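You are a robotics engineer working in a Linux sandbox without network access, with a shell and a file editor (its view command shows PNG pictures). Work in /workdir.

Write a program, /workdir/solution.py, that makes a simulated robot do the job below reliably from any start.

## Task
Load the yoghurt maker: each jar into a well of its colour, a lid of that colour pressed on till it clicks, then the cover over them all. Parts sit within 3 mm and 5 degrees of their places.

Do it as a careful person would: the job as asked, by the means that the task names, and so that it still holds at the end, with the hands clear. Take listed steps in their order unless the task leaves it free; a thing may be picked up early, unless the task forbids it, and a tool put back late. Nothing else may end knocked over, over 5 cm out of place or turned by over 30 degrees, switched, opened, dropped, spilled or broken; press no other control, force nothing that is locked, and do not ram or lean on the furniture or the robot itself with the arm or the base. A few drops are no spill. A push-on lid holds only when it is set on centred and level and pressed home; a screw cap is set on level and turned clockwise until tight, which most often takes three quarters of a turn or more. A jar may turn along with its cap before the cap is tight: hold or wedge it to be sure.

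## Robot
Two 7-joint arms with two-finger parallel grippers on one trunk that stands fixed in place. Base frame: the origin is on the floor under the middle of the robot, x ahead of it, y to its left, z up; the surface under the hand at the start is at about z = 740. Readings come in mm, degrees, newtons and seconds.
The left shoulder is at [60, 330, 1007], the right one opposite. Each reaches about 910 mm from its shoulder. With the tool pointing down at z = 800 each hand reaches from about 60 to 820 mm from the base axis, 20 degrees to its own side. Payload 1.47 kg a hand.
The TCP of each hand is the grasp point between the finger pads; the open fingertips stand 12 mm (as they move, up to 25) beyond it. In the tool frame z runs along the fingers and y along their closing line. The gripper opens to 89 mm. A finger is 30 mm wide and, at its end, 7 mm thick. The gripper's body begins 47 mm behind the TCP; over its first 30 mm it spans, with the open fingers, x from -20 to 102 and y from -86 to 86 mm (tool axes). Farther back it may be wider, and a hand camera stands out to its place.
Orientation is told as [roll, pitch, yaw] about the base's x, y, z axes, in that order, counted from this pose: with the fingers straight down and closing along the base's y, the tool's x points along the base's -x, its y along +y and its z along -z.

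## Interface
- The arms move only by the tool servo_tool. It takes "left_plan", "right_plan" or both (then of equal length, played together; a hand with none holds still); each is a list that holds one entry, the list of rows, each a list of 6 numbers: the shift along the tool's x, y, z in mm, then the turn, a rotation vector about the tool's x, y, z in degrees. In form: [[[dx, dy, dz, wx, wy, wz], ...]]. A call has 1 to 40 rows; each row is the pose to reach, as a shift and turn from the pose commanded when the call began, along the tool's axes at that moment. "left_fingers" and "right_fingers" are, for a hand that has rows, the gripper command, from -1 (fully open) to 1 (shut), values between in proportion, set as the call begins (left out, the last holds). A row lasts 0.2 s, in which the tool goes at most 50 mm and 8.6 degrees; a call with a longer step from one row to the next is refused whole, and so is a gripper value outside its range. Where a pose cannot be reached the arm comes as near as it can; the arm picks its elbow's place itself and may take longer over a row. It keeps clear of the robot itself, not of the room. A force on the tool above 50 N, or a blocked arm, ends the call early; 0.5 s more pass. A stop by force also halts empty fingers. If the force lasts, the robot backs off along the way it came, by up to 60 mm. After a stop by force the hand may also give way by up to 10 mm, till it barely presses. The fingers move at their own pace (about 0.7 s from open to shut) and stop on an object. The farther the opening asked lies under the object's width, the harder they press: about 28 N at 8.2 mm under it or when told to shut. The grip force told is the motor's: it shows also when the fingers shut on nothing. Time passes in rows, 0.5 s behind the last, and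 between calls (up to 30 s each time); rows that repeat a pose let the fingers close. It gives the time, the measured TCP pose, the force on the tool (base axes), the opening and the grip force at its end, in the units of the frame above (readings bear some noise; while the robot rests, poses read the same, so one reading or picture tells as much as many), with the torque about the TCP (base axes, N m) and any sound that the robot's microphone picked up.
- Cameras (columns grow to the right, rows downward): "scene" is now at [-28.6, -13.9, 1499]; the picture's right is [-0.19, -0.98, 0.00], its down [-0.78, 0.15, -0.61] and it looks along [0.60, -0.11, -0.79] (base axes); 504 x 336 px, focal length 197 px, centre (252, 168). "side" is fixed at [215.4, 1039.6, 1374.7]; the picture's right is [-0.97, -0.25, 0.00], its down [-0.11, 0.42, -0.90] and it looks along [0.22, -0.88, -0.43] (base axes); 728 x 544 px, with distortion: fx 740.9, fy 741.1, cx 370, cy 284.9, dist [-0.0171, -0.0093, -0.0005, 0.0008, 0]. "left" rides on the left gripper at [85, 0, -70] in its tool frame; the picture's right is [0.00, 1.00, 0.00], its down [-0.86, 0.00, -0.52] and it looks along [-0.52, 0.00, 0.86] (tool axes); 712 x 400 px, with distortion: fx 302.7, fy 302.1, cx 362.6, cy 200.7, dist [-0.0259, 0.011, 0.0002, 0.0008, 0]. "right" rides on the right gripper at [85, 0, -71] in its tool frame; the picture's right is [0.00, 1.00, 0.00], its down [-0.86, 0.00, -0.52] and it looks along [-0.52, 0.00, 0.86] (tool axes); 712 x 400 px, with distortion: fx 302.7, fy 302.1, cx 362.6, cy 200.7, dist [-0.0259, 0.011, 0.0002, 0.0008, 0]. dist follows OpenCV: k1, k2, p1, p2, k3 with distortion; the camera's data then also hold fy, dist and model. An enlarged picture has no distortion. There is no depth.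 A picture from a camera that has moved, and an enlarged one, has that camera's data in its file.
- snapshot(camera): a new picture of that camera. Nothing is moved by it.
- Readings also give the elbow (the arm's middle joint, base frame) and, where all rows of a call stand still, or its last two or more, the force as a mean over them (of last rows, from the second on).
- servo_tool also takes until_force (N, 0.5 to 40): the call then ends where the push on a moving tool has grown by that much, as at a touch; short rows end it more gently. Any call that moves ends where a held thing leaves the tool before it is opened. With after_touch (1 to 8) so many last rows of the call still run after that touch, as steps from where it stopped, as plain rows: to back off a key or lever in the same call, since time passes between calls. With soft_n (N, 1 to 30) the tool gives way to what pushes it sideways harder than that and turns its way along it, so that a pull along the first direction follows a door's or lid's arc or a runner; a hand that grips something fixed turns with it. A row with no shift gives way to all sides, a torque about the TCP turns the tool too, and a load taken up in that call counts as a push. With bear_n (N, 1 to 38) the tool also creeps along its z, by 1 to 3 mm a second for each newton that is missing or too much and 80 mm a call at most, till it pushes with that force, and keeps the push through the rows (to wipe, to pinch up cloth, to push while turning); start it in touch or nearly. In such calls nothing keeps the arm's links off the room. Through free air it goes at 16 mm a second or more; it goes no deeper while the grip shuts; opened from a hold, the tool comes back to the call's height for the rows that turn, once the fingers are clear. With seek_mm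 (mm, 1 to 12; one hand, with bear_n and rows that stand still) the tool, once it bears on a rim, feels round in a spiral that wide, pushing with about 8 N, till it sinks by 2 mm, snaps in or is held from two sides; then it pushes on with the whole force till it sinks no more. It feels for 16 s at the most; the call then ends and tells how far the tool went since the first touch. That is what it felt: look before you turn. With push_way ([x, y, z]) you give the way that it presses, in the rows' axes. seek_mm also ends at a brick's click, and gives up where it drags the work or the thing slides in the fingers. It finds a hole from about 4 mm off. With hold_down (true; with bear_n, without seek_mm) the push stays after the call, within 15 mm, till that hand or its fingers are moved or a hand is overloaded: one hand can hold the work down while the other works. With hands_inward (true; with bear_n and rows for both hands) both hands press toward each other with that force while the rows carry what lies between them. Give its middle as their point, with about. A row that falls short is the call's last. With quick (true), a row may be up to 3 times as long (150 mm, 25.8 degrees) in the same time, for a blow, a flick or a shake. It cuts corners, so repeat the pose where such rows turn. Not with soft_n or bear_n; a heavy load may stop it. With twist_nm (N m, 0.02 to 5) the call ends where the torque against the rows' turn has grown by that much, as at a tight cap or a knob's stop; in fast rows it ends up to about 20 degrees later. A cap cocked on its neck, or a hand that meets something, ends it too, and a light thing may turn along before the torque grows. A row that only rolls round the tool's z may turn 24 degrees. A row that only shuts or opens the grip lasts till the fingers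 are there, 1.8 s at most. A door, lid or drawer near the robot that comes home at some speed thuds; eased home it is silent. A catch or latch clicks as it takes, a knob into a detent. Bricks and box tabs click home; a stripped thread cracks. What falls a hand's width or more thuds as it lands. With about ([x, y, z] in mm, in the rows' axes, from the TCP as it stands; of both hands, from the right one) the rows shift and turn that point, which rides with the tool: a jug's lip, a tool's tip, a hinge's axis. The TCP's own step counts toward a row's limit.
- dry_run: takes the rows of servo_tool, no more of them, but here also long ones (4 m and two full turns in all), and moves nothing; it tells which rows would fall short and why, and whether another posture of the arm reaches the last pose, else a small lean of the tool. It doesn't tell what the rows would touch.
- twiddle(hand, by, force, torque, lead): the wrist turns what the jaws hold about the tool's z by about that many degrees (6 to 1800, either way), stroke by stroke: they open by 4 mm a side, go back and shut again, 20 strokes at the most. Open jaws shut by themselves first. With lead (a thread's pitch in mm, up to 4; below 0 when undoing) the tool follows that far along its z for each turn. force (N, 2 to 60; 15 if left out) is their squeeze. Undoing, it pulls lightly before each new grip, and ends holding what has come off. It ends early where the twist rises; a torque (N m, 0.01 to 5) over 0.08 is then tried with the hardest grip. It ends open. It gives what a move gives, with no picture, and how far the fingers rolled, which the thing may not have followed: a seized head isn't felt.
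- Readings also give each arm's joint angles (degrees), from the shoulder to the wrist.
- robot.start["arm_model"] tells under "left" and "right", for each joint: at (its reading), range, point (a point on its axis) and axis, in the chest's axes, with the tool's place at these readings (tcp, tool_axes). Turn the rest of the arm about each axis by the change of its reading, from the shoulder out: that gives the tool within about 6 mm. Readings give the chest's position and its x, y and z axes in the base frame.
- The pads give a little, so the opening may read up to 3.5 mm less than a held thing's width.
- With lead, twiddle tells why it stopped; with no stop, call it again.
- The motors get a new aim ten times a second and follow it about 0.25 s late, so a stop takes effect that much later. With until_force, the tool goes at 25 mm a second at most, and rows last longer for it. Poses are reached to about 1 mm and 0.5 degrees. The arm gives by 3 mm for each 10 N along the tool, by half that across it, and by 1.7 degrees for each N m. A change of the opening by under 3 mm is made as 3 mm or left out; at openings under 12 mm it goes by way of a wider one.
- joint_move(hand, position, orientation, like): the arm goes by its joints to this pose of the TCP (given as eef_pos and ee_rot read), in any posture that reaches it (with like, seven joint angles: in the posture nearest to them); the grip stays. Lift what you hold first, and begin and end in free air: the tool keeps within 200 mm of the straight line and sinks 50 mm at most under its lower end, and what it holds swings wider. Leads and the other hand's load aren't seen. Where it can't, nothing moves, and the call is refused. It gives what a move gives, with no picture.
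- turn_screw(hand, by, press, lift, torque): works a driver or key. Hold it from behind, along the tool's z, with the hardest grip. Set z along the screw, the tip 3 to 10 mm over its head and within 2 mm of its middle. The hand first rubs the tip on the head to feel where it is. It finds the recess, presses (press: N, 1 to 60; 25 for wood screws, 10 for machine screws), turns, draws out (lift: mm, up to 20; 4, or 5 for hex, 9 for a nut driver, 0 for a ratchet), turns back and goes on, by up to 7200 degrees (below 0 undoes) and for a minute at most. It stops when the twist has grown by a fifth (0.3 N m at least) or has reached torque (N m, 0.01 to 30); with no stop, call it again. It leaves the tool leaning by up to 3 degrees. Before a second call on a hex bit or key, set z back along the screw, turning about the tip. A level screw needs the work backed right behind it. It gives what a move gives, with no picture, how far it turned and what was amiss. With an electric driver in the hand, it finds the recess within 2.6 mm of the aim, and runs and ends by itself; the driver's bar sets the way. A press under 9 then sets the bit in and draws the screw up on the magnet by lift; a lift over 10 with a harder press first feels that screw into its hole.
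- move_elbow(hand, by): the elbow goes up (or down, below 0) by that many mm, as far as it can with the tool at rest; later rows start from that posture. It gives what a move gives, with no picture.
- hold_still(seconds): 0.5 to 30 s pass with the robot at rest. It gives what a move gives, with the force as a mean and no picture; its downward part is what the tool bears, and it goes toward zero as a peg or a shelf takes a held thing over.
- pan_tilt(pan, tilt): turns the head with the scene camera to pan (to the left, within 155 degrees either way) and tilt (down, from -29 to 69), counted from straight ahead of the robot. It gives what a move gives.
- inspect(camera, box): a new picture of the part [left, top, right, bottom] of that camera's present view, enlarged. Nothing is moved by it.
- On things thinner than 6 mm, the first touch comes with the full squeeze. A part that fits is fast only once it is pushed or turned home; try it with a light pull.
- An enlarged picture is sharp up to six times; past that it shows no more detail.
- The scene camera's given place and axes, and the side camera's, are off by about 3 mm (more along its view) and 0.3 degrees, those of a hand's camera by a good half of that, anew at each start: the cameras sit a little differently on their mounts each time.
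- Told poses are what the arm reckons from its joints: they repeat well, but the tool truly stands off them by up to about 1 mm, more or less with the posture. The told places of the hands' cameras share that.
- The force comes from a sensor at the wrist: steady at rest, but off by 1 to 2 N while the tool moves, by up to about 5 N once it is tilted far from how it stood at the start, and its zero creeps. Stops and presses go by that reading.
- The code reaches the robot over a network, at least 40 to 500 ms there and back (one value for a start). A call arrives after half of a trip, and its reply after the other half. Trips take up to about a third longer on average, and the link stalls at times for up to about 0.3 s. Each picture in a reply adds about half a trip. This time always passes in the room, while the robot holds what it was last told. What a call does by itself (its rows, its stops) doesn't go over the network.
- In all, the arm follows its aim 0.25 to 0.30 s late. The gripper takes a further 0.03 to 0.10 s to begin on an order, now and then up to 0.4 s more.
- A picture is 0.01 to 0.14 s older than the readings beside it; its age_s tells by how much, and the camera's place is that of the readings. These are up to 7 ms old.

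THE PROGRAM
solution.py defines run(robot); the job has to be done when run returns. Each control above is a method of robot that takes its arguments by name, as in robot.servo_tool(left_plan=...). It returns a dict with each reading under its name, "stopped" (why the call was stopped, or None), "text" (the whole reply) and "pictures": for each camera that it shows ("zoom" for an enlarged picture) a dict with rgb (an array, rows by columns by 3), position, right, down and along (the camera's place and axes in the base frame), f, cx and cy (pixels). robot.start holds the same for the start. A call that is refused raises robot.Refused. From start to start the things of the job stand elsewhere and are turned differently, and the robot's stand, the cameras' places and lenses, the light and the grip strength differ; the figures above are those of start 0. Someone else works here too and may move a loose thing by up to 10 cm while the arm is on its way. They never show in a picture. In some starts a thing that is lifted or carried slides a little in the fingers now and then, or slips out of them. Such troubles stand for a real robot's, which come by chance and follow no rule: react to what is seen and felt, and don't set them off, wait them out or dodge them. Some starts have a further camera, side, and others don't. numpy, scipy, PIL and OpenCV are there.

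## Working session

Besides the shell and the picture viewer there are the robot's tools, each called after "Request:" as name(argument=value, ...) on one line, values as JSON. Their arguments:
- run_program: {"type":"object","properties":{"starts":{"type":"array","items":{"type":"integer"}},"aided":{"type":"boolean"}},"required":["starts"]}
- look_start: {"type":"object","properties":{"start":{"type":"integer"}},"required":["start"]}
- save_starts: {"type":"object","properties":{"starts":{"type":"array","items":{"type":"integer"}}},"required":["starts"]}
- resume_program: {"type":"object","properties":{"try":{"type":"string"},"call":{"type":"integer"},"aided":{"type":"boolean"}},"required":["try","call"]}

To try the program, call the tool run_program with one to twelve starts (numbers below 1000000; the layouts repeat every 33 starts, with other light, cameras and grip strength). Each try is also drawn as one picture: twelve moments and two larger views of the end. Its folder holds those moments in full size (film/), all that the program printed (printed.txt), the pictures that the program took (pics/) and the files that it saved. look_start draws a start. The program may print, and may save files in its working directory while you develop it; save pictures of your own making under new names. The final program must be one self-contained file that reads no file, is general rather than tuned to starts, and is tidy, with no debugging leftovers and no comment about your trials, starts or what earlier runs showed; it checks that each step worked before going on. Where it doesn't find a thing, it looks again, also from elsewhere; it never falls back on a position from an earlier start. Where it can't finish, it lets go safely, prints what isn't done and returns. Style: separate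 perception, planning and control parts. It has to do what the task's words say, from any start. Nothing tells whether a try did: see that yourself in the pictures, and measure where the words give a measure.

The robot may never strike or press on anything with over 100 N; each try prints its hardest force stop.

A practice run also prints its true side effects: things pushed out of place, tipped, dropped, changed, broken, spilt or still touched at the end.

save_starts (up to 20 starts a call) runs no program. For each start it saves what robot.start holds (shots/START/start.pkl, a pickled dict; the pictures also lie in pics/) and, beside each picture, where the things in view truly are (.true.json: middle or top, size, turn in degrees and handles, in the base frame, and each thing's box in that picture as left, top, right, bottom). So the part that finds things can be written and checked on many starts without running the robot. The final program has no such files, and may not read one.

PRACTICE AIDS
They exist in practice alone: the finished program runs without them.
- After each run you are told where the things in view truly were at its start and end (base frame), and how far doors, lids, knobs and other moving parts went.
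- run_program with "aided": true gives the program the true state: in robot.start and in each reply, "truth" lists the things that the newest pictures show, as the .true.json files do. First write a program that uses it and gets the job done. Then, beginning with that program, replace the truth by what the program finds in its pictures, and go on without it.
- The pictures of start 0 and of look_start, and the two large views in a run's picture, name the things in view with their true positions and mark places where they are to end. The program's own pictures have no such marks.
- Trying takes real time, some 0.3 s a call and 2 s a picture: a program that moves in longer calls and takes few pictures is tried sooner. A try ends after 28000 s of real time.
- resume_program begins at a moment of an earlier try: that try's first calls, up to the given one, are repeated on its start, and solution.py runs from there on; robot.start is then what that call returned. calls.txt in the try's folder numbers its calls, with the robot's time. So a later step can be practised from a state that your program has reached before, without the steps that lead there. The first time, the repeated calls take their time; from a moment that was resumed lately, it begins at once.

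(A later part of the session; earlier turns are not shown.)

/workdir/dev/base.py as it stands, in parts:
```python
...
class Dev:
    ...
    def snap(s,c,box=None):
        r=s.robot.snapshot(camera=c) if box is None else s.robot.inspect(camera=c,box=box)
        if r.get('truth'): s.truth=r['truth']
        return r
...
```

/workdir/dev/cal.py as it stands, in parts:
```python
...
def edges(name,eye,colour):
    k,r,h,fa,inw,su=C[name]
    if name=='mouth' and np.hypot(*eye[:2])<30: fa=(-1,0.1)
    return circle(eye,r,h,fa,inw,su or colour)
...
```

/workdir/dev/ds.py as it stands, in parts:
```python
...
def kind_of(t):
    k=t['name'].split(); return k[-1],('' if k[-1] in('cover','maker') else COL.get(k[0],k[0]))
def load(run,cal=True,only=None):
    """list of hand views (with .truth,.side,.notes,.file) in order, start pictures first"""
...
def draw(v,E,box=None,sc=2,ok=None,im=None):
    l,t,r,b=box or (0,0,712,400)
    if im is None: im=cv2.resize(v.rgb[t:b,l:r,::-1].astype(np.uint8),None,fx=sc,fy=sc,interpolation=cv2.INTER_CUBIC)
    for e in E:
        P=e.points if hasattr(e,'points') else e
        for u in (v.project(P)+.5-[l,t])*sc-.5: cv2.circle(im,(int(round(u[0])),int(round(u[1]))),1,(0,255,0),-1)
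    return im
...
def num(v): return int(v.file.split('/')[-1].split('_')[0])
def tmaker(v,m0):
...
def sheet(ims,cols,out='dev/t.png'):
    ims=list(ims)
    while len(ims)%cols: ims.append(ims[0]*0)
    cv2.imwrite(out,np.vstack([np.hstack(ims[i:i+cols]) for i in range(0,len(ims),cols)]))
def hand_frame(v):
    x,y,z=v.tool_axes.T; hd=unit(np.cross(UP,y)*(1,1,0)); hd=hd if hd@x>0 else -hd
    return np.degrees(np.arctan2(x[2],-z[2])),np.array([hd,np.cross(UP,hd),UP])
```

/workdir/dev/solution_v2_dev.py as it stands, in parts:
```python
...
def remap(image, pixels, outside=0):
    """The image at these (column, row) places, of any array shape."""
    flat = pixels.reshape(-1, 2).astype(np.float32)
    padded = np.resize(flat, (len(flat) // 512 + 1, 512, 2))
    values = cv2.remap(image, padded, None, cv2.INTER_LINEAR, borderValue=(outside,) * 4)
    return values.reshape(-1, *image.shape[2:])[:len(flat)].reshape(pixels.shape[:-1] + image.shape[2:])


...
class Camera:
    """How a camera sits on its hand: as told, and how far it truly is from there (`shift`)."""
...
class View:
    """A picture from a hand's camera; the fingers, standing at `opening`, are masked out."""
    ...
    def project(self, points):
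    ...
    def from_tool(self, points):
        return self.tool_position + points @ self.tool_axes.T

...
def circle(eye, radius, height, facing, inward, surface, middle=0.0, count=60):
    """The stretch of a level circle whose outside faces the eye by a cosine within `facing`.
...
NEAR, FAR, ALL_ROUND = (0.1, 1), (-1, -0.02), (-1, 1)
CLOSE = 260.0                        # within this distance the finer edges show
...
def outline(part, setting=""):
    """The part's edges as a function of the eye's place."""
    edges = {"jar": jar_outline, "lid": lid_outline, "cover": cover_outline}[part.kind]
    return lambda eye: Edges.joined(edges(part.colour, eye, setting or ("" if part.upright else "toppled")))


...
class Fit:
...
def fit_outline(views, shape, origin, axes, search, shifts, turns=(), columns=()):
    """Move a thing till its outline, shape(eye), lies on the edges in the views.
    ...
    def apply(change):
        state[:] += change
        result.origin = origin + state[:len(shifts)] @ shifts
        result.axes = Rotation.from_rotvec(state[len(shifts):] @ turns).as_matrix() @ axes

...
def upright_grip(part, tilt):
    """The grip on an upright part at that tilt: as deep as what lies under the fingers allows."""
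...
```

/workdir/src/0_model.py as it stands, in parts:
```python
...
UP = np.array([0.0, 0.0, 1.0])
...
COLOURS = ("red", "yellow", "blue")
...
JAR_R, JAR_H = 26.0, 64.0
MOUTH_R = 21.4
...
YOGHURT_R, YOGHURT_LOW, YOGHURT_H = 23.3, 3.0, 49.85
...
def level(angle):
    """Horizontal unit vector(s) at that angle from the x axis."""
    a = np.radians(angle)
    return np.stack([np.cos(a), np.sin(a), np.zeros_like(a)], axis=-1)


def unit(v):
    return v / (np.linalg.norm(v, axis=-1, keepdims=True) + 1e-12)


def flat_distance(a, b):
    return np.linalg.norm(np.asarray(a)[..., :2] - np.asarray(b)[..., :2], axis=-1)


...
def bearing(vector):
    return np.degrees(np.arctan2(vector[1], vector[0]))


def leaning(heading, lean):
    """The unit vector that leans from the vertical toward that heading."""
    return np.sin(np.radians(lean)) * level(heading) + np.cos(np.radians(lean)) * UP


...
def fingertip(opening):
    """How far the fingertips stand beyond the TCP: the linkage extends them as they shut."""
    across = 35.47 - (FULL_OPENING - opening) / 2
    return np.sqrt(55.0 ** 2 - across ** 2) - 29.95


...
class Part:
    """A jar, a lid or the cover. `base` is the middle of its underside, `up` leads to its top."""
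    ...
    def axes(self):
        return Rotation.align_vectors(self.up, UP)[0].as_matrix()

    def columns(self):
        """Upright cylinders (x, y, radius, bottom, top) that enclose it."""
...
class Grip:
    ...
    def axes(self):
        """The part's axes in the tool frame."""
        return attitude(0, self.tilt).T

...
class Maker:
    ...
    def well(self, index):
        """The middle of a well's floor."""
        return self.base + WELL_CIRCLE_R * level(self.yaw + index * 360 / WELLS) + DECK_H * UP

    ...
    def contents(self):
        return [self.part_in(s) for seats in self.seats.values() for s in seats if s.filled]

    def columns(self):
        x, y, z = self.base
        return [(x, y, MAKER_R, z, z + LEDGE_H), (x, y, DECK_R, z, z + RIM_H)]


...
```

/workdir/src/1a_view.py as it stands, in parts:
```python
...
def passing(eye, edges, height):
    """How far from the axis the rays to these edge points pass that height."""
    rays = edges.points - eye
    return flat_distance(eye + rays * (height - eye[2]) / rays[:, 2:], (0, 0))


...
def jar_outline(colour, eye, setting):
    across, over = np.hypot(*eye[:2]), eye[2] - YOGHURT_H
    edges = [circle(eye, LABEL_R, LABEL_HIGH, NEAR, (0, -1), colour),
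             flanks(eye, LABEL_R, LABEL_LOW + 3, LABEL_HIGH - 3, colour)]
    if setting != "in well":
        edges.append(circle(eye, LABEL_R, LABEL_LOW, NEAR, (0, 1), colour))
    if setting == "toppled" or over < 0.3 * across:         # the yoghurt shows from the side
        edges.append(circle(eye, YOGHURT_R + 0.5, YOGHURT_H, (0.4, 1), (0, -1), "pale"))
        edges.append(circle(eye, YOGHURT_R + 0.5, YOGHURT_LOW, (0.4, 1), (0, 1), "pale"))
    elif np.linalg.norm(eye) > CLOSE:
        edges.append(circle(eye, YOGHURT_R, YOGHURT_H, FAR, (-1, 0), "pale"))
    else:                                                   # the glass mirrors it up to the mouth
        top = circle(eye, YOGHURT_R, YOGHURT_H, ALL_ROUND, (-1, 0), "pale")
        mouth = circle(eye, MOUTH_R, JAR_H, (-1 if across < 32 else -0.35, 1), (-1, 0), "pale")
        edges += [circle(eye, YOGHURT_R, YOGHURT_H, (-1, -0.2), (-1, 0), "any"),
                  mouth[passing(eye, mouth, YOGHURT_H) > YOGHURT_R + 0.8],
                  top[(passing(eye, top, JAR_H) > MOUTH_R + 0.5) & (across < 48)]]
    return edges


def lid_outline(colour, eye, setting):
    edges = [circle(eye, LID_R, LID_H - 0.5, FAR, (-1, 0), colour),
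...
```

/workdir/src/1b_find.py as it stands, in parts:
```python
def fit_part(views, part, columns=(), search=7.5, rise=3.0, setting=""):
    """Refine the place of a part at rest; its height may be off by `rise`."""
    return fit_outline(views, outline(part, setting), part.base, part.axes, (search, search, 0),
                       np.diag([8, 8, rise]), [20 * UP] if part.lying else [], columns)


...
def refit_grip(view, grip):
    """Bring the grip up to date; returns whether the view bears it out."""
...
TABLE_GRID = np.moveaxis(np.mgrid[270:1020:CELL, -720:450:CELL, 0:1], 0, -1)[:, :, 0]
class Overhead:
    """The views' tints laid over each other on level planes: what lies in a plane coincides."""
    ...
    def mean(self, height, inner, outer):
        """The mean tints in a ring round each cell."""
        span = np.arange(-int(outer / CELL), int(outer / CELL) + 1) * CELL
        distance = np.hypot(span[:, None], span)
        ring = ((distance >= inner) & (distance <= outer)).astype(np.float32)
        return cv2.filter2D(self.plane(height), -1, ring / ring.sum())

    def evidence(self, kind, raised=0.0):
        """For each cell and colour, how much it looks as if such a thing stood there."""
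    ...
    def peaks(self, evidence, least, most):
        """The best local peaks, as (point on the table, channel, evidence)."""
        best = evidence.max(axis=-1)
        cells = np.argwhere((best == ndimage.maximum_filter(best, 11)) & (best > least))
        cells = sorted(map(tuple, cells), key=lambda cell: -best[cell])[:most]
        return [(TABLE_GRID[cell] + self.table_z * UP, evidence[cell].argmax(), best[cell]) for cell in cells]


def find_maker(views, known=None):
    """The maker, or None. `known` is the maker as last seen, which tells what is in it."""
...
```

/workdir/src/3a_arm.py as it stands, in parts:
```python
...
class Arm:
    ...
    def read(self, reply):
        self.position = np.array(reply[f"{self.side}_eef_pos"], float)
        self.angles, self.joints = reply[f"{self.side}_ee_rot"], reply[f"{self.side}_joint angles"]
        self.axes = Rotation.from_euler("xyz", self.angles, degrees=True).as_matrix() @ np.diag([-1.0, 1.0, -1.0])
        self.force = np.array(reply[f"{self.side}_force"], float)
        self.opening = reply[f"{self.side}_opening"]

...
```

```bash
cd /workdir && cat > dev/gstat.py <<'EOF'
import sys,pickle,numpy as np
from scipy.spatial.transform import Rotation
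np.set_printoptions(precision=1,suppress=True,linewidth=200)
H={'jar':32,'lid':7.35,'cover':56}
rows=[]
for run in sys.argv[2:]:
    L=pickle.load(open(run+'/log.pkl','rb')); last=None; tr=None; first=None
    for n,k,r in L:
        if n=='note':
            if r[0]=='transfer': tr=r; first=None
            if r[0]=='gripfit': sup=r[1:3]
            if r[0]=='grip' and tr and sys.argv[1] in tr[2] and not tr[6]:
                s=tr[1]; p=np.array(last[s+'_eef_pos']); A=Rotation.from_euler('xyz',last[s+'_ee_rot'],degrees=True).as_matrix()@np.diag([-1.,1,-1])
                T=[t for t in snap['truth'] if t['name'].endswith(sys.argv[1])]
                if not T: continue
                t=min(T,key=lambda t:np.linalg.norm(np.array(t['centre'])-p))
                a=np.radians(r[3]); up=np.array([np.sin(a),0,-np.cos(a)])
                c=p+A@(r[2]+H[sys.argv[1]]*up); e=c-t['centre']
                hd=np.cross([0,0,1],A[:,1]); hd/=np.linalg.norm(hd); hd*=np.sign(hd@A[:,0])
                loc=(np.array(t['centre'])-p)@A
                if first is None: first=loc
                d=A@(loc-first)
                rows.append((run[5:],tr[4],r[3]-tr[4],e@hd,e[2],d@hd,d[2],t['tilt'],*sup))
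            continue
        if 'left_eef_pos' in r: last=r
        if n=='snapshot': snap=r
pickle.dump(rows,open('dev/gstat.pkl','wb'))
R=np.array([r[1:] for r in rows],float)
for t in np.unique(R[:,0]):
    m=R[R[:,0]==t]; print(t,len(m),'fit err z>3:',(abs(m[:,3]-np.median(m[:,3]))>3).sum(),'med',np.median(m[:,2:4],0),'sd',m[:,2:4].std(0),'swing fits',(abs(m[:,1])>2).sum(),'| true moved>2.5:',(np.hypot(m[:,4],m[:,5])>2.5).sum(),'true tilt>2',(m[:,6]>2).sum(),'sup',np.percentile(m[:,7],[5,50]).round(2)*100)
print('true moves')
prev=None
for r in rows:
    if (np.hypot(r[5],r[6])>2.5 or r[7]>2):
        key=(r[0],r[1],round(r[6]/3),round(r[7]/3))
        if key!=prev: print(r[0],np.array(r[1:],float))
        prev=key
EOF
python3 dev/gstat.py jar runs/016* runs/017* runs/019*
```

```text
-15.0 4 fit err z>3: 0 med [-0.8  0.1] sd [0.2 0.2] swing fits 0 | true moved>2.5: 0 true tilt>2 0 sup [67. 80.]
-10.0 4 fit err z>3: 0 med [-0.4 -1. ] sd [0.4 0.2] swing fits 0 | true moved>2.5: 0 true tilt>2 0 sup [61. 77.]
0.0 196 fit err z>3: 0 med [-0.8 -0.2] sd [0.5 0.7] swing fits 0 | true moved>2.5: 7 true tilt>2 0 sup [77. 88.]
5.0 101 fit err z>3: 0 med [-0.7 -0.2] sd [0.5 0.7] swing fits 0 | true moved>2.5: 9 true tilt>2 0 sup [75. 88.]
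10.0 90 fit err z>3: 0 med [-0.6  0. ] sd [0.5 0.7] swing fits 1 | true moved>2.5: 0 true tilt>2 0 sup [76. 88.]
15.0 66 fit err z>3: 0 med [-0.5  0. ] sd [0.4 0.5] swing fits 1 | true moved>2.5: 3 true tilt>2 0 sup [77. 91.]
20.0 62 fit err z>3: 0 med [-0.5  0.1] sd [0.5 0.5] swing fits 1 | true moved>2.5: 3 true tilt>2 0 sup [78. 90.]
25.0 89 fit err z>3: 1 med [-0.3  0.2] sd [0.4 0.8] swing fits 0 | true moved>2.5: 0 true tilt>2 0 sup [77. 89.]
30.0 151 fit err z>3: 46 med [-0.2  0.2] sd [1.1 3.1] swing fits 30 | true moved>2.5: 13 true tilt>2 24 sup [69. 84.]
40.0 6 fit err z>3: 0 med [-0.5  1.1] sd [1.1 1.6] swing fits 0 | true moved>2.5: 0 true tilt>2 0 sup [74. 86.]
true moves
016_start3 [ 5.  -0.  -0.3  0.5 -0.4 -4.4  0.   0.9 81. ]
016_start3 [ 5.  -0.  -0.8  0.8  0.1 -4.8  0.   0.9 80. ]
016_start46 [20.   0.  -0.9  0.4 -0.1 -5.8  0.   0.9 64. ]
017_start4 [ 0.  -0.  -0.9  0.4  0.1 -4.   0.   0.9 85. ]
017_start4 [ 0.  -0.  -1.3  0.  -0.  -5.1  0.   0.9 86. ]
017_start51 [ 5.   0.  -1.   0.4 -0.2 -4.5  1.   0.9 85. ]
019_start41 [30.  -0.5  0.5  0.5 -0.4  1.   9.   0.8 58. ]
019_start47 [30.  -0.  -0.4 -5.2 -0.2 -6.5  1.   0.7 49. ]
019_start47 [30.   6.5 -2.4 -7.4  0.9 -6.3  7.   0.7 58. ]
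019_start47 [30.  14.6 -4.2 -7.4  2.6 -6.5 15.   0.8 31. ]
019_start47 [ 5.  -0.  -0.7  0.2 -0.3 -5.7  0.   0.9 83. ]
019_start49 [15.  -0.  -0.5 -0.5 -0.2 -3.5  0.   0.9 69. ]
019_start53 [30.   2.9 -1.6  4.7  1.6 -0.1  3.   0.7 60. ]
019_start55 [30.   0.4  0.2 -0.2 -0.6 -0.4 11.   0.7 61. ]
019_start55 [30.   3.6 -0.6  4.1 -0.5 -0.6  3.   0.7 64. ]
```

```bash
cd /workdir && python3 dev/gstat.py lid runs/016* runs/017* runs/019*; python3 dev/gstat.py cover runs/016* runs/017* runs/019*; cat dev/ov.py
```

```text
0.0 456 fit err z>3: 0 med [-0.5 -0.2] sd [0.5 0.6] swing fits 12 | true moved>2.5: 0 true tilt>2 5 sup [94. 98.]
5.0 65 fit err z>3: 0 med [-0.5 -0.4] sd [0.5 0.6] swing fits 0 | true moved>2.5: 0 true tilt>2 0 sup [89. 97.]
10.0 55 fit err z>3: 0 med [-0.6 -0.6] sd [0.4 0.5] swing fits 1 | true moved>2.5: 3 true tilt>2 0 sup [88. 96.]
15.0 29 fit err z>3: 0 med [-0.6 -0.7] sd [0.4 0.4] swing fits 1 | true moved>2.5: 0 true tilt>2 0 sup [84. 92.]
20.0 8 fit err z>3: 0 med [-2.1 -2.7] sd [1.3 1.9] swing fits 0 | true moved>2.5: 0 true tilt>2 0 sup [90. 95.]
25.0 55 fit err z>3: 0 med [-0.6 -1.2] sd [0.9 1.2] swing fits 13 | true moved>2.5: 0 true tilt>2 4 sup [81. 94.]
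30.0 5 fit err z>3: 0 med [-0.2 -0.2] sd [0.2 0.3] swing fits 0 | true moved>2.5: 0 true tilt>2 0 sup [97. 97.]
35.0 23 fit err z>3: 0 med [-0.4 -0.5] sd [0.4 0.5] swing fits 0 | true moved>2.5: 0 true tilt>2 0 sup [94. 96.]
true moves
016_start46 [25.   3.8 -0.1 -1.4 -0.8 -1.1  4.   1.  37. ]
017_start51 [ 0.   5.8 -1.2 -0.2  0.9 -0.3  5.   1.  58. ]
017_start51 [ 0.   4.3 -0.8 -0.1  0.6  0.3  3.   1.  59. ]
017_start54 [25.   3.1 -0.  -1.3 -0.5 -0.4  3.   1.  35. ]
019_start38 [10.  -0.   0.  -0.3 -2.7  2.4  0.   1.  55. ]
019_start42 [25.   9.  -0.3  0.6 -0.9 -0.8 11.   0.9 37. ]
019_start55 [ 0.   0.   0.8  1.1  0.7 -0.3  3.   0.8 53. ]
0.0 28 fit err z>3: 0 med [-1.   0.1] sd [0.5 0.6] swing fits 0 | true moved>2.5: 0 true tilt>2 0 sup [87. 93.]
5.0 12 fit err z>3: 0 med [-0.5  0.2] sd [0.8 0.7] swing fits 0 | true moved>2.5: 0 true tilt>2 0 sup [85. 91.]
10.0 25 fit err z>3: 0 med [-0.6 -0.1] sd [0.4 0.7] swing fits 0 | true moved>2.5: 2 true tilt>2 0 sup [79. 90.]
15.0 4 fit err z>3: 0 med [-0.8  0.1] sd [0.2 1. ] swing fits 0 | true moved>2.5: 0 true tilt>2 0 sup [80. 88.]
20.0 12 fit err z>3: 0 med [-0.9 -0.3] sd [0.5 0.8] swing fits 0 | true moved>2.5: 0 true tilt>2 0 sup [82. 94.]
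35.0 4 fit err z>3: 0 med [0.2 0.8] sd [0.1 0.1] swing fits 0 | true moved>2.5: 0 true tilt>2 0 sup [ 96. 100.]
true moves
019_start38 [10.  -0.  -0.2  0.6 -1.  -5.6  0.   0.9 47. ]
"""overlay the fitted outline of the part nearest the tool: ov.py run kind num..."""
exec(open('/workdir/dev/ds.py').read())
run,kind=sys.argv[1:3]; N=list(map(int,sys.argv[3:])); ims=[]
for v in load(run,only=lambda n:n in N):
    if num(v) not in N: continue
    t=min((t for t in v.truth if kind_of(t)[0]==kind),key=lambda t:np.linalg.norm(t['centre']-v.tool_position)); p=tpart(t)
    setting='in well' if 770<p.base[2]<790 else ''
    f=fit_part([v],p,setting=setting); print(num(v),t['centre'],t['tilt'],f.origin-p.base,f.support,f.count)
    u=v.project(p.base+(100 if kind=='cover' else HEIGHT[kind]/2)*UP).astype(int); u=np.clip(u,(100,100),(612,300)); box=(u[0]-100,u[1]-100,u[0]+100,u[1]+100)
    E=outline(p,setting)(v.eye-f.origin).placed(f.origin,f.axes)
    ims+=[draw(v,[],box,3),draw(v,[E[v.sees(E.points)]],box,3)]
sheet(ims,2)
```

```bash
cd /workdir && python3 dev/ov.py runs/019_start55 jar 147 157 && cp dev/t.png dev/t_a.png && python3 dev/ov.py runs/019_start47 jar 127 135 && python3 -c "
import cv2,numpy as np
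cv2.imwrite('dev/t.png',np.hstack([cv2.imread('dev/t_a.png'),cv2.imread('dev/t.png')])[:, :])
im=cv2.imread('dev/t.png'); cv2.imwrite('dev/t.png',cv2.resize(im,None,fx=0.8,fy=0.8,interpolation=cv2.INTER_AREA))"
```

```text
147 [681.0, 186.0, 772.0] 0 [-1.79 -0.15 -0.78] 0.9411764705882353 64
157 [647.0, -157.0, 826.0] 0 [ 0.37  1.76 -0.06] 0.8985507246376812 62
127 [742.0, 283.0, 772.0] 0 [-1.47 -1.67 -0.67] 0.9101123595505618 81
135 [694.0, -68.0, 832.0] 0 [-2.51  1.2   0.08] 0.8970588235294118 61
```

View /workdir/dev/t.png

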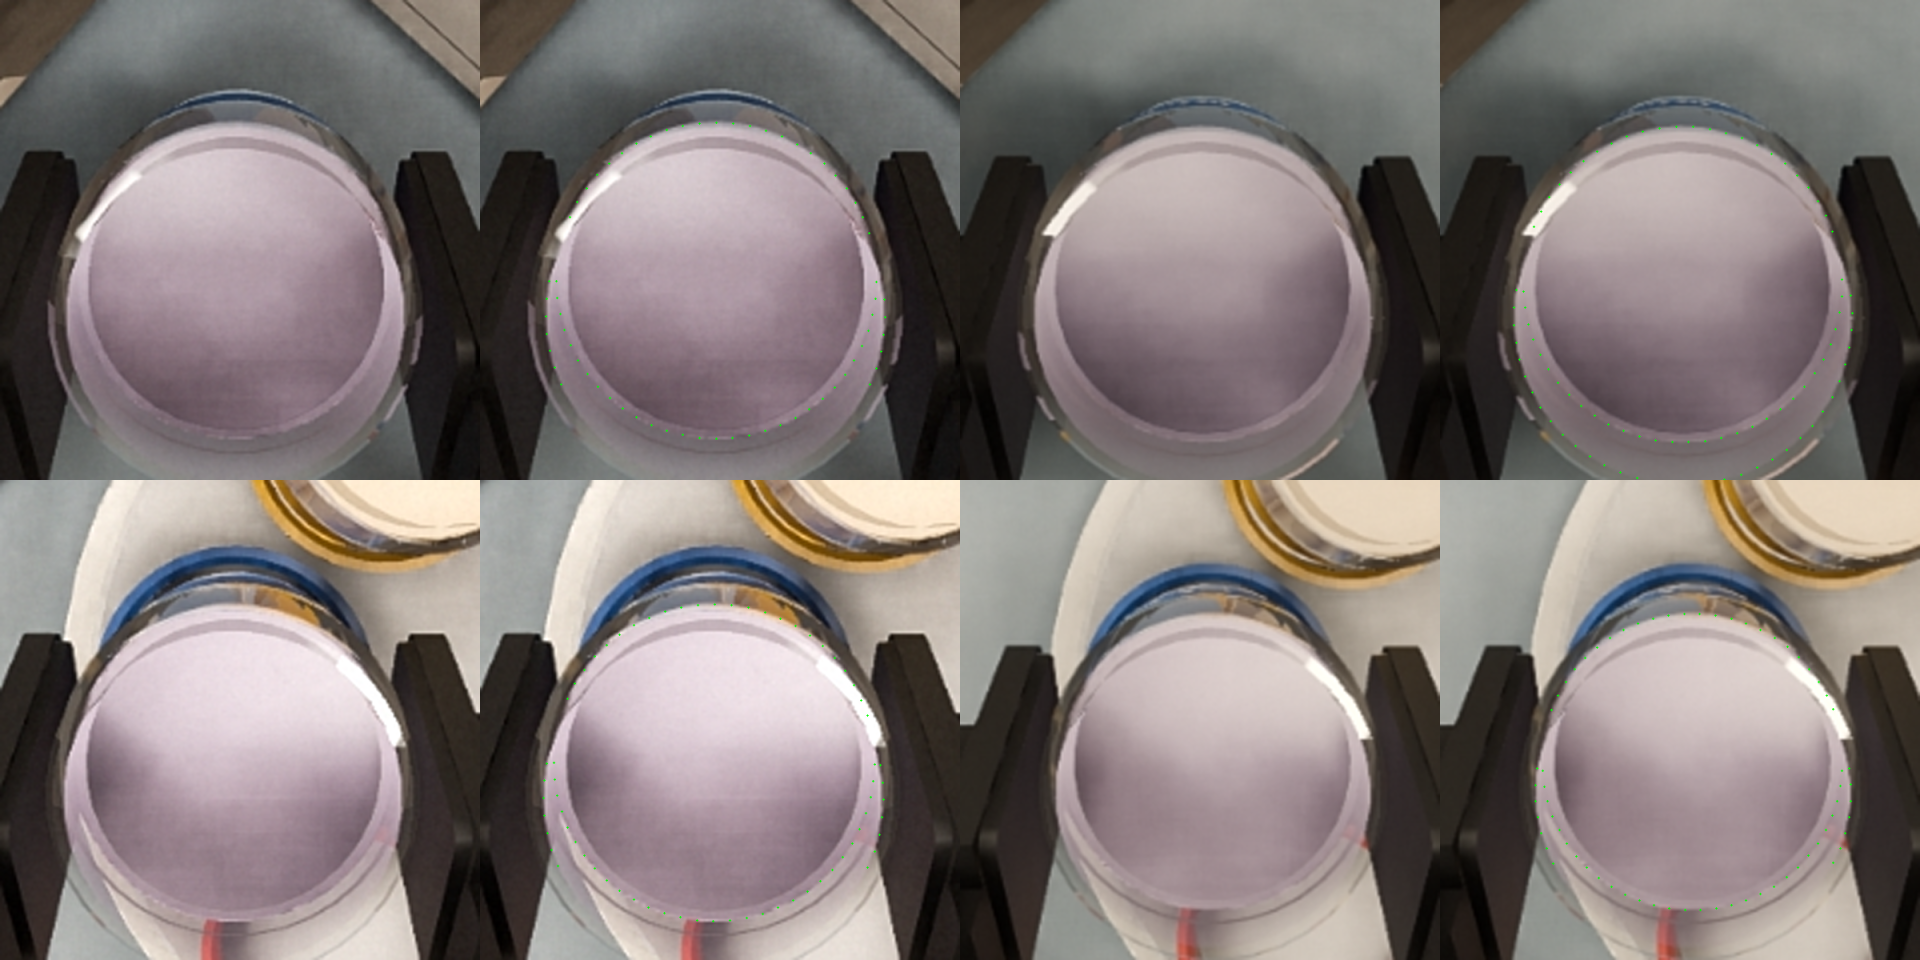

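```bash
cd /workdir && cat > dev/mkset.py <<'EOF'
"""crops of held-jar views with truth -> dev/held.pkl"""
exec(open('/workdir/dev/ds.py').read())
out=[]
for run in sys.argv[1:]:
    V=load(run); tr=None; k=0
    for i,v in enumerate(V):
        for n in v.notes:
            if n[0]=='transfer': tr=n; k=0
        nxt=V[i+1].notes if i+1<len(V) else []
        g=[n for n in nxt if n[0]=='grip']
        if not g or not tr or 'jar' not in tr[2]: continue
        T=[t for t in v.truth if kind_of(t)[0]=='jar']
        if not T: continue
        t=min(T,key=lambda t:np.linalg.norm(np.array(t['centre'])-v.tool_position))
        k+=1
        if tr[4]<20 and not tr[6] and k>2: continue
        out.append(dict(run=run,num=num(v),pic=dict(v.pic,rgb=cv2.imencode('.png',np.ascontiguousarray(v.pic['rgb']))[1]),cam=vars(v.camera),opening=v.opening,truth=t,tilt=tr[4],lean=tr[6],k=k,colour=tr[2].split()[0],fit=g[0]))
    del V
pickle.dump(out,open('dev/held.pkl','wb')); print(len(out))
EOF
python3 dev/mkset.py runs/016* runs/017* runs/019*; ls -la dev/held.pkl
```

```text
548
-rw-r--r-- 1 agent agent 216526703 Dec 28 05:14 dev/held.pkl
```

```bash
cd /workdir && cat > dev/held.py <<'EOF'
exec(open('/workdir/dev/ds.py').read())
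HELD=pickle.load(open('dev/held.pkl','rb'))
def hview(d):
    c=Camera.__new__(Camera); vars(c).update(d['cam'])
    return View(dict(d['pic'],rgb=cv2.imdecode(d['pic']['rgb'],1)),c,d['opening'])
EOF
cat > dev/t18.py <<'EOF'
exec(open('/workdir/dev/held.py').read())
import matplotlib
EOF
python3 -c "import matplotlib" ; cat > dev/t18.py <<'EOF'
exec(open('/workdir/dev/held.py').read())
Rs=np.arange(15,28,.2); Hs=np.arange(40,68,.5); ims=[]
for lo,hi in((0,5),(10,15),(20,25),(30,40)):
  acc=np.zeros((3,len(Hs),len(Rs))); n=0
  for d in HELD:
    if d['lean'] or not lo<=d['tilt']<=hi or d['k']!=1: continue
    v=hview(d); part=Part('jar',d['colour'],np.zeros(3)); g=upright_grip(part,d['tilt'])
    f=fit_outline([v],outline(part),v.from_tool(g.offset),np.eye(3),(2,2,0),np.diag([3,3,.01]))
    base=f.origin; eye=v.eye-base
    grey=cv2.GaussianBlur(v.rgb.mean(2),(0,0),.7)
    for s,(a0,a1) in enumerate(((0,50),(60,110),(125,180))):
        ang=bearing(eye)+np.r_[np.linspace(a0,a1,12),-np.linspace(a0,a1,12)]
        P=lambda dr: base+(Rs[None,:,None,None]+dr)*level(ang)+Hs[:,None,None,None]*UP
        acc[s]+=np.clip((remap(grey,v.project(P(-.2)))-remap(grey,v.project(P(.2)))),-12,12).mean(-1)
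    n+=1
  acc/=n; row=[]
  for a in acc:
    im=np.dstack([np.clip(-a*35,0,255),0*a,np.clip(a*35,0,255)]).astype(np.uint8)[::-1]
    im=cv2.resize(im,None,fx=6,fy=5,interpolation=cv2.INTER_NEAREST)
    for R in (18,20,22,24,26): im[:,int((R-15)/.2*6+3)]=(90,90,90)
    for h in (45,50,55,60,65): im[int((67.5-h)/.5*5+2)]=(90,90,90)
    im[:, :2]=255; im[:2]=255
    ims.append(im)
  print(lo,hi,n)
sheet(ims,3)
EOF
python3 dev/t18.py
```

```text
0 5 71
10 15 39
20 25 39
30 40 27Traceback (most recent call last):
  File "<string>", line 1, in <module>
    import matplotlib
ModuleNotFoundError: No module named 'matplotlib'
```

View /workdir/dev/t.png

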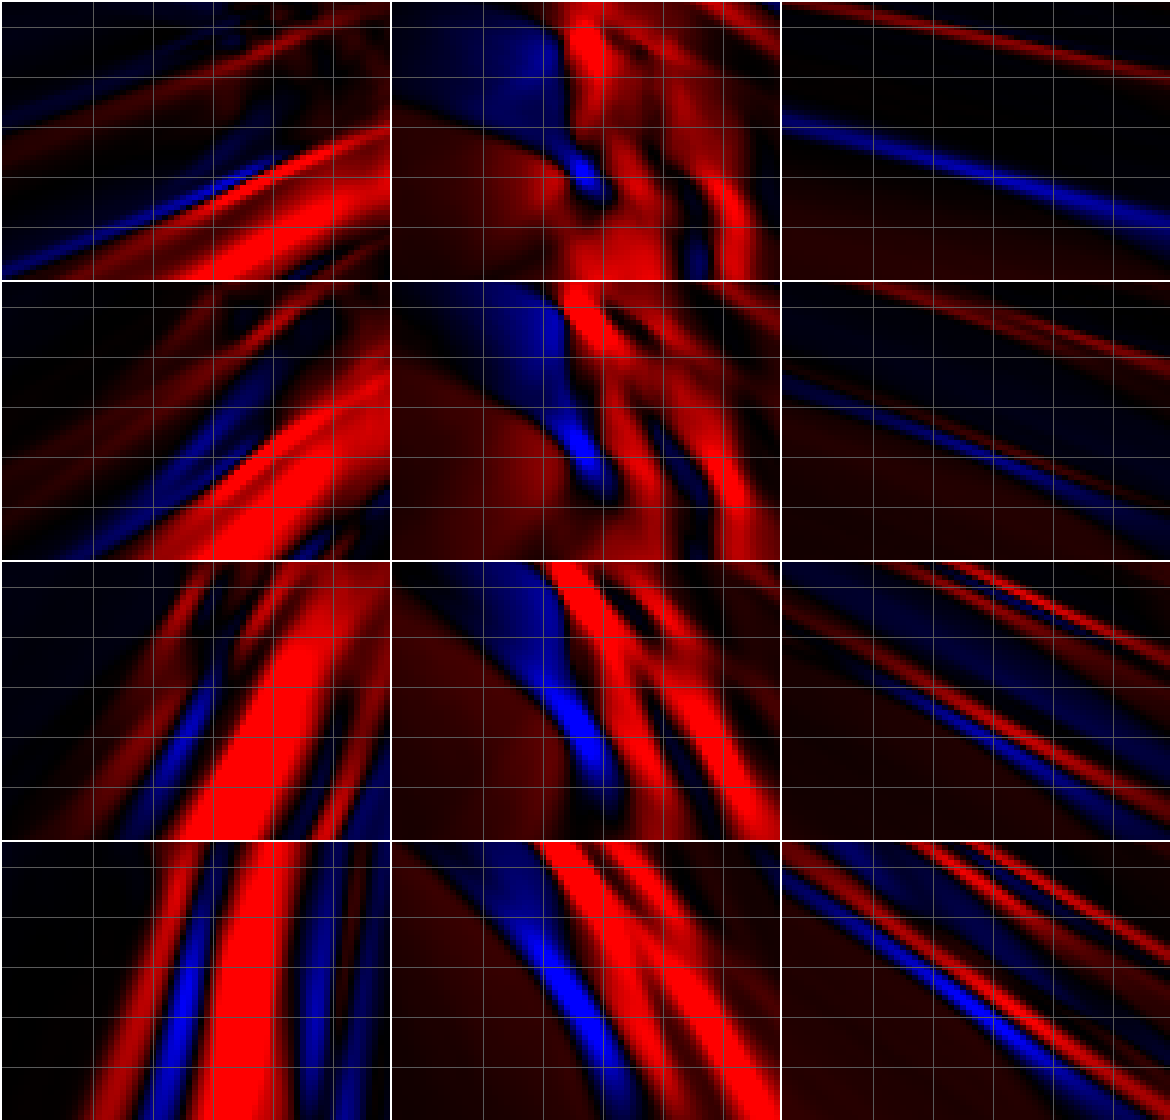

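```bash
cd /workdir && cat > dev/t19.py <<'EOF'
exec(open('/workdir/dev/held.py').read())
from collections import defaultdict
sel=[d for d in HELD if not d['lean'] and d['tilt']>=float(sys.argv[1]) and d['truth']['tilt']<=1]
if len(sys.argv)>2: exec(open(sys.argv[2]).read())
sups=[]
def note(*a,**k):
    if a[0]=='gripfit': sups.append(a[1])
res=defaultdict(list); first={}
for d in sel[::1]:
    v=hview(d); part=Part('jar',d['colour'],np.zeros(3)); ht,F=hand_frame(v)
    g0=upright_grip(part,d['tilt']); g0.tilt=ht
    true=np.array(d['truth']['centre'])-32*UP
    loc=(true-v.tool_position)@v.tool_axes
    if abs(ht-d['tilt'])>2: continue
    dz=(v.from_tool(g0.offset)-true)[2]
    if dz>2.5: g0.offset=g0.offset-dz*UP@v.tool_axes
    for name,up,sw in(('same',0,0),('slid5',5.5,0),('swung8',0,8)):
        g=copy.copy(g0); g.offset=g.offset+up*UP@v.tool_axes
        if sw:
            piv=np.array([0,0,fingertip(52)]); g.offset=piv+Rotation.from_euler('y',-sw,degrees=True).apply(g.offset-piv); g.tilt+=sw
        ok=refit_grip(v,g); e=F@(v.from_tool(g.offset)-v.from_tool(g0.offset))
        res[d['tilt'],name].append([e[0],e[2],g.tilt-ht,sups[-1],ok])
for k in sorted(res):
    r=np.array(res[k]); print(k,len(r),'bad z',(abs(r[:,1])>2.5).sum(),'bad swing',(abs(r[:,2])>3).sum(),'med',np.median(r[:,:3],0),'sup 5/50%',np.percentile(r[:,3],[5,50]))
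EOF
cat > dev/v1.py <<'EOF'
_old=jar_outline
def jar_outline(colour,eye,setting):
    e=_old(colour,eye,setting); across=np.hypot(*eye[:2])
    if not setting=='toppled' and np.linalg.norm(eye)<CLOSE and across<52:
        e.append(circle(eye,21.3,YOGHURT_H,ALL_ROUND,(-1,0),'dark'))
    return e
EOF
(python3 dev/t19.py 20 > dev/a.txt & python3 dev/t19.py 20 dev/v1.py > dev/b.txt; wait); cat dev/a.txt; echo; cat dev/b.txt
```

```text
(np.float64(20.0), 'same') 62 bad z 1 bad swing 0 med [-0.1  -0.25  0.  ] sup 5/50% [0.78 0.9 ]
(np.float64(20.0), 'slid5') 62 bad z 1 bad swing 0 med [-0.1  -0.21  0.  ] sup 5/50% [0.76 0.9 ]
(np.float64(20.0), 'swung8') 62 bad z 7 bad swing 9 med [-0.62 -0.3   0.64] sup 5/50% [0.73 0.89]
(np.float64(25.0), 'same') 89 bad z 5 bad swing 0 med [-0.11 -0.53  0.  ] sup 5/50% [0.76 0.89]
(np.float64(25.0), 'slid5') 89 bad z 9 bad swing 0 med [-0.08 -0.48  0.  ] sup 5/50% [0.77 0.89]
(np.float64(25.0), 'swung8') 89 bad z 8 bad swing 8 med [-0.55 -0.57  0.5 ] sup 5/50% [0.71 0.89]
(np.float64(30.0), 'same') 125 bad z 20 bad swing 6 med [-0.13 -0.72  0.  ] sup 5/50% [0.71 0.86]
(np.float64(30.0), 'slid5') 125 bad z 25 bad swing 3 med [-0.19 -0.68  0.  ] sup 5/50% [0.69 0.86]
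(np.float64(30.0), 'swung8') 125 bad z 38 bad swing 65 med [-1.03 -0.95  0.88] sup 5/50% [0.67 0.81]
(np.float64(40.0), 'same') 6 bad z 1 bad swing 0 med [ 0.12 -0.96 -0.  ] sup 5/50% [0.75 0.9 ]
(np.float64(40.0), 'slid5') 6 bad z 0 bad swing 0 med [ 0.16 -0.66 -0.  ] sup 5/50% [0.81 0.87]
(np.float64(40.0), 'swung8') 6 bad z 0 bad swing 2 med [ 0.55 -1.24 -0.59] sup 5/50% [0.8  0.87]

(np.float64(20.0), 'same') 62 bad z 0 bad swing 0 med [-0.14  0.04  0.  ] sup 5/50% [0.78 0.85]
(np.float64(20.0), 'slid5') 62 bad z 1 bad swing 0 med [-0.1   0.14  0.  ] sup 5/50% [0.77 0.85]
(np.float64(20.0), 'swung8') 62 bad z 0 bad swing 2 med [-0.33  0.08  0.21] sup 5/50% [0.78 0.85]
(np.float64(25.0), 'same') 89 bad z 0 bad swing 0 med [-0.11 -0.15  0.  ] sup 5/50% [0.73 0.83]
(np.float64(25.0), 'slid5') 89 bad z 0 bad swing 0 med [-0.1  -0.07  0.  ] sup 5/50% [0.74 0.83]
(np.float64(25.0), 'swung8') 89 bad z 0 bad swing 9 med [-1.09 -0.17  0.87] sup 5/50% [0.69 0.82]
(np.float64(30.0), 'same') 125 bad z 0 bad swing 1 med [-0.31 -0.3   0.  ] sup 5/50% [0.75 0.84]
(np.float64(30.0), 'slid5') 125 bad z 0 bad swing 0 med [-0.32 -0.28  0.  ] sup 5/50% [0.72 0.84]
(np.float64(30.0), 'swung8') 125 bad z 5 bad swing 19 med [-0.36 -0.4   0.16] sup 5/50% [0.69 0.82]
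(np.float64(40.0), 'same') 6 bad z 0 bad swing 0 med [ 0.17 -0.9  -0.  ] sup 5/50% [0.65 0.71]
(np.float64(40.0), 'slid5') 6 bad z 0 bad swing 0 med [ 0.09 -0.88 -0.  ] sup 5/50% [0.68 0.71]
(np.float64(40.0), 'swung8') 6 bad z 0 bad swing 1 med [-1.7  -0.7   1.94] sup 5/50% [0.6  0.67]
```

```bash
cd /workdir && cat > dev/v2.py <<'EOF'
_old=jar_outline
def jar_outline(colour,eye,setting):
    e=_old(colour,eye,setting); across=np.hypot(*eye[:2])
    if not setting=='toppled' and np.linalg.norm(eye)<CLOSE and across<52:
        c=circle(eye,21.3,YOGHURT_H,ALL_ROUND,(-1,0),'dark'); out=unit(c.points*(1,1,0))@unit(eye*(1,1,0))
        e.append(c[out>-0.6])
    return e
EOF
cat > dev/v3.py <<'EOF'
_old=jar_outline
def jar_outline(colour,eye,setting):
    e=_old(colour,eye,setting); across=np.hypot(*eye[:2])
    if not setting=='toppled' and np.linalg.norm(eye)<CLOSE and across<52:
        c=circle(eye,21.4,YOGHURT_H,ALL_ROUND,(-1,0),'dark'); out=unit(c.points*(1,1,0))@unit(eye*(1,1,0))
        e.append(c[out<0.7])
    return e
EOF
(python3 dev/t19.py 20 dev/v2.py > dev/a.txt & python3 dev/t19.py 20 dev/v3.py > dev/b.txt; wait); cat dev/a.txt dev/b.txt | sed 's/np.float64//'
```

```text
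((20.0), 'same') 62 bad z 0 bad swing 0 med [-0.19 -0.18  0.  ] sup 5/50% [0.81 0.91]
((20.0), 'slid5') 62 bad z 1 bad swing 0 med [-0.14 -0.09  0.  ] sup 5/50% [0.81 0.91]
((20.0), 'swung8') 62 bad z 0 bad swing 5 med [-0.4  -0.06  0.2 ] sup 5/50% [0.76 0.91]
((25.0), 'same') 89 bad z 0 bad swing 0 med [-0.12 -0.34  0.  ] sup 5/50% [0.78 0.87]
((25.0), 'slid5') 89 bad z 0 bad swing 0 med [-0.1  -0.27  0.  ] sup 5/50% [0.79 0.87]
((25.0), 'swung8') 89 bad z 0 bad swing 3 med [-0.41 -0.33  0.39] sup 5/50% [0.77 0.88]
((30.0), 'same') 125 bad z 0 bad swing 1 med [-0.28 -0.61  0.  ] sup 5/50% [0.75 0.88]
((30.0), 'slid5') 125 bad z 0 bad swing 0 med [-0.3 -0.6  0. ] sup 5/50% [0.71 0.88]
((30.0), 'swung8') 125 bad z 12 bad swing 24 med [-0.25 -0.61  0.16] sup 5/50% [0.68 0.86]
((40.0), 'same') 6 bad z 0 bad swing 0 med [ 0.09 -0.88 -0.  ] sup 5/50% [0.63 0.67]
((40.0), 'slid5') 6 bad z 0 bad swing 0 med [ 0.2  -0.62 -0.  ] sup 5/50% [0.6  0.67]
((40.0), 'swung8') 6 bad z 1 bad swing 3 med [-3.15 -0.9   4.18] sup 5/50% [0.55 0.65]
((20.0), 'same') 62 bad z 0 bad swing 0 med [-0.1  -0.05  0.  ] sup 5/50% [0.79 0.86]
((20.0), 'slid5') 62 bad z 1 bad swing 0 med [-0.09  0.03  0.  ] sup 5/50% [0.78 0.85]
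((20.0), 'swung8') 62 bad z 0 bad swing 2 med [-0.57 -0.    0.52] sup 5/50% [0.76 0.84]
((25.0), 'same') 89 bad z 0 bad swing 0 med [-0.1  -0.21  0.  ] sup 5/50% [0.76 0.86]
((25.0), 'slid5') 89 bad z 0 bad swing 0 med [-0.09 -0.16  0.  ] sup 5/50% [0.77 0.86]
((25.0), 'swung8') 89 bad z 0 bad swing 1 med [-1.27 -0.36  1.1 ] sup 5/50% [0.77 0.85]
((30.0), 'same') 125 bad z 0 bad swing 0 med [-0.26 -0.44  0.  ] sup 5/50% [0.72 0.86]
((30.0), 'slid5') 125 bad z 0 bad swing 0 med [-0.25 -0.4   0.  ] sup 5/50% [0.72 0.85]
((30.0), 'swung8') 125 bad z 1 bad swing 8 med [-0.86 -0.54  0.75] sup 5/50% [0.72 0.82]
((40.0), 'same') 6 bad z 0 bad swing 0 med [ 0.01 -1.18 -0.  ] sup 5/50% [0.78 0.8 ]
((40.0), 'slid5') 6 bad z 0 bad swing 0 med [ 0.05 -0.86 -0.  ] sup 5/50% [0.77 0.8 ]
((40.0), 'swung8') 6 bad z 0 bad swing 0 med [-1.36 -0.91  1.59] sup 5/50% [0.72 0.77]
```

```bash
cd /workdir && python3 - <<'EOF'
def sub(f, a, b):
    s=open(f).read(); assert s.count(a)==1, (f, a, s.count(a)); open(f,'w').write(s.replace(a,b))
sub('src/1a_view.py', '''                  top[(passing(eye, top, JAR_H) > MOUTH_R + 0.5) & (across < 48)]]
''', '''                  top[(passing(eye, top, JAR_H) > MOUTH_R + 0.5) & (across < 48)]]
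        if across < 52:                                     # from above, the neck rings it in
            ring = circle(eye, MOUTH_R, YOGHURT_H, ALL_ROUND, (-1, 0), "dark")
            edges.append(ring[ring.points[:, :2] @ eye[:2] < 0.7 * MOUTH_R * across])
''')
EOF
cat dev/t15.py; n=$(grep -n "not seen in its place" dev/l47.txt | head -1 | cut -d: -f1); sed -n "$((n-24)),+50p" dev/l47.txt | grep -v "note part\|dry every" | cut -c1-170 | grep -v "servo l .* {} "
```

```text
"""strays test: the seats are declared vacant"""
exec(open('/workdir/dev/ds.py').read())
for arg in sys.argv[1:]:
    run,_,rng=arg.partition(':'); a,b=map(int,rng.split('-')); A=load(run,only=lambda n:a<=n<=b); m=find_maker(A[2:13])
    V=[v for v in A if a<=num(v)<=b and v.opening>88]
    known=max(filter(None,(tmaker(v,m) for v in V)),key=lambda k:len(k.contents())); m=find_maker(V,known)
    print(arg,len(V),[str(p) for p in m.contents()])
    for kinds in ((),('lid',),('jar','lid')):
        k=copy.deepcopy(m)
        for kind in kinds:
            for s in k.seats[kind][:]: s.filled=s.filled and kind=='jar' and s.well%2==0
        k=find_maker(V,k)
        around = np.vstack([m.base + radius * level(np.arange(0, 360, 3.0)) for radius in (140, 170, 200)])
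        o=Overhead(V,around); columns = k.columns() + [p.columns()[0] for p in k.contents()]
        print('  ',kinds,k.base-m.base,[(str(p),round(float(s),2),int(np.argmin([flat_distance(p.base,m.well(i)) for i in range(7)])),round(float(p.base[2]-m.base[2]),1)) for s,p in standing_parts(o,k,columns) if flat_distance(p.base,m.base)<100])
128 snapshot left 158_left.png
   note gripfit 0.78 25
   note grip True [-40.3   0.5  53. ] 44.55
   note maker 0.91 126 [0.  0.1 0.3]
   note line [-3.   1.9 -0.5 -0.   7.9]
130 snapshot left 160_left.png
   note gripfit 0.84 31
   note grip True [-38.9   0.2  51.9] 44.55
   note maker 0.96 117 [-0.1 -0.1 -0.6]
   note line [-0.4 -0.2 -2.1  0.   0.3]
131 servo l 26 {'until_force': 9.0} t 250.4 [688.3 -59.2 843.3] [  0.2  44.5 123. ] F [-0.3  0.6  0.8] o 50.9 g 27.2 stopped in row 19 (left hand): the force on the tool 
132 snapshot left 162_left.png
   note gripfit 0.92 35
   note grip True [-38.7   0.1  51.7] 44.55
   note seat blue jar of well 0 True 2.02 -0.0 [-0.3  0.6  0.8]
133 servo l 4 {'left_fingers': -0.35} t 252.4 [688.  -60.2 843.2] [  0.2  44.5 123. ] F [ 0.  -0.1  0.4] o 60.5 g 0.1 
136 snapshot left 167_left.png
   note maker 0.86 128 [-0.  -0.1  0.1]
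   note confirm False [0. 0. 0.]
   note Setback: the blue jar of well 0 is not seen in its place
138 joint l 0 {'hand': 'left', 'position': [360.4, 418.9, 1078.4], 'orientation': [-0.1, -0.1, -179.8], 'like': [0.0, -30.0, 0.0, 130.0, 0.0, 85.0, 0.0]} t 265.6 [ 360.5 
139 servo l 10 {'left_fingers': -1.0} t 268.4 [ 620.   299.5 1074.2] [  -0.1   39.7 -180. ] F [-0.3 -0.2  0.4] o 88.3 g 0.1 
140 snapshot left 172_left.png
141 servo l 5 {'left_fingers': -1.0} t 270.4 [ 620.1  189.9 1074.6] [  -0.1   39.8 -180. ] F [-0.7 -0.3  0.1] o 88.3 g 0.0 
142 snapshot left 174_left.png
143 servo l 7 {'left_fingers': -1.0} t 273.0 [ 620.4    9.8 1074.1] [  -0.1   40.  -180. ] F [-0.5 -0.5  0.3] o 88.3 g 0.1 
144 snapshot left 176_left.png
145 servo l 5 {'left_fingers': -1.0} t 275.1 [ 519.8    9.7 1074.2] [   0.    19.9 -180. ] F [-0.4 -0.4  0.2] o 88.3 g 0.1 
146 snapshot left 178_left.png
147 servo l 7 {'left_fingers': -1.0} t 277.6 [ 519.9  189.9 1074.8] [   0.    19.9 -180. ] F [-0.3 -0.5 -0.2] o 88.3 g 0.1 
148 snapshot left 180_left.png
149 servo l 5 {'left_fingers': -1.0} t 279.7 [ 519.4  299.7 1074.5] [   0.    19.9 -179.9] F [0.1 0.1 0.2] o 88.3 g 0.0 
150 snapshot left 182_left.png
152 servo r 9 {'right_fingers': -1.0} t 285.0 [ 618.2 -448.8 1073.9] [ -0.1  39.8 179.9] F [0.2 0.2 0.7] o 88.8 g 0.1 
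153 snapshot right 186_right.png
154 servo r 6 {'right_fingers': -1.0} t 287.3 [ 618.2 -328.7 1074.4] [ -0.2  39.9 179.9] F [ 0.4 -0.1  0.9] o 88.8 g 0.0 
155 snapshot right 188_right.png
156 servo r 6 {'right_fingers': -1.0} t 289.6 [ 618.3 -189.3 1075.1] [ -0.2  39.8 179.9] F [0.2 0.1 0.8] o 88.8 g 0.1 
157 snapshot right 190_right.png
158 servo r 5 {'right_fingers': -1.0} t 291.7 [ 518.5 -189.1 1075.5] [ -0.1  20.  179.9] F [0.4 0.  0.8] o 88.8 g 0.1 
159 snapshot right 192_right.png
160 servo r 9 {'right_fingers': -1.0} t 294.6 [ 518.6 -429.4 1074.7] [ -0.1  20.  179.9] F [0.4 0.3 0.7] o 88.8 g 0.1 
161 snapshot right 194_right.png
162 servo r 7 {} t 297.3 [ 358.6 -419.3 1077.7] [ -0.1  -0.3 179.9] F [0.3 0.2 0.7] o 88.8 g 0.1 
```

```bash
cd /workdir && cat > dev/t20.py <<'EOF'
exec(open('/workdir/dev/ds.py').read())
run='runs/019_start47'; a,b=167,194
A=load(run,only=lambda n:a<=n<=b); m=find_maker(A[2:13])
V=[v for v in A if a<=num(v)<=b and v.opening>88]
known=max(filter(None,(tmaker(v,m) for v in V)),key=lambda k:len(k.contents())); m=find_maker(V,known)
print([str(p) for p in m.contents()], m.base)
t=[t for t in V[1].truth if abs(t['centre'][2]-816)<2][0]; print(t)
around = np.vstack([m.base + radius * level(np.arange(0, 360, 3.0)) for radius in (140, 170, 200)])
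o=Overhead(V,around); columns = m.columns() + [p.columns()[0] for p in m.contents()]
ev=o.evidence('jar',38.)*(flat_distance(TABLE_GRID,m.well(0))<25)[...,None]
print(o.peaks(ev,0.1,3), m.well(0))
for spot,ch,s in o.peaks(ev,0.1,3):
    p=Part('jar',COLOURS[ch],spot+38*UP)
    f=fit_part(V,p,columns,8,3,'in well'); print(f.origin,f.support,f.count)
    for az in range(0,360,60):
        up=leaning(az,12); p=Part('jar',COLOURS[ch],spot+(38+6+50)*UP-50*up,up)
        f=fit_outline(V,outline(p,'in well'),p.base,p.axes,(6,6,0),np.diag([8,8,4]),[(8,0,0),(0,8,0)],columns); print(az,f.origin,f.axes[:,2],f.support,f.count)
ims=[]
for v in [x for x in A if num(x)==167]+V[:8]:
    u=np.clip(v.project(np.array(t['centre'])).astype(int),(70,70),(642,330)); ims.append(draw(v,[],(u[0]-70,u[1]-70,u[0]+70,u[1]+70),3))
sheet(ims,3)
EOF
python3 dev/t20.py
```

```text
['yellow jar', 'red jar', 'yellow jar'] [ 626.54 -103.28  738.56]
{'name': 'blueberry yoghurt jar', 'centre': [693.0, -66.0, 816.0], 'size': [52.0, 52.0, 64.0], 'yaw': 64.0, 'tilt': 20, 'foot_top_z': [774.0, 859.0]}
[(array([687.  , -63.  , 738.56]), np.int64(2), np.float32(0.6798224))] [692.78 -68.11 776.56]
[688.97 -64.55 774.5 ] 0.3181076672104405 195
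0 [689.99 -72.56 783.34] [-0.05  0.23  0.97] 0.5280898876404494 329
60 [692.06 -74.9  783.47] [-0.09  0.27  0.96] 0.5730706075533661 349
120 [693.27 -75.   783.66] [-0.12  0.27  0.96] 0.5645695364238411 341
180 [694.93 -74.19 784.08] [-0.16  0.26  0.95] 0.5503355704697986 328
240 [695.25 -72.93 784.09] [-0.17  0.23  0.96] 0.5397350993377483 326
300 [688.98 -70.   783.52] [-0.04  0.18  0.98] 0.5055821371610846 317
```

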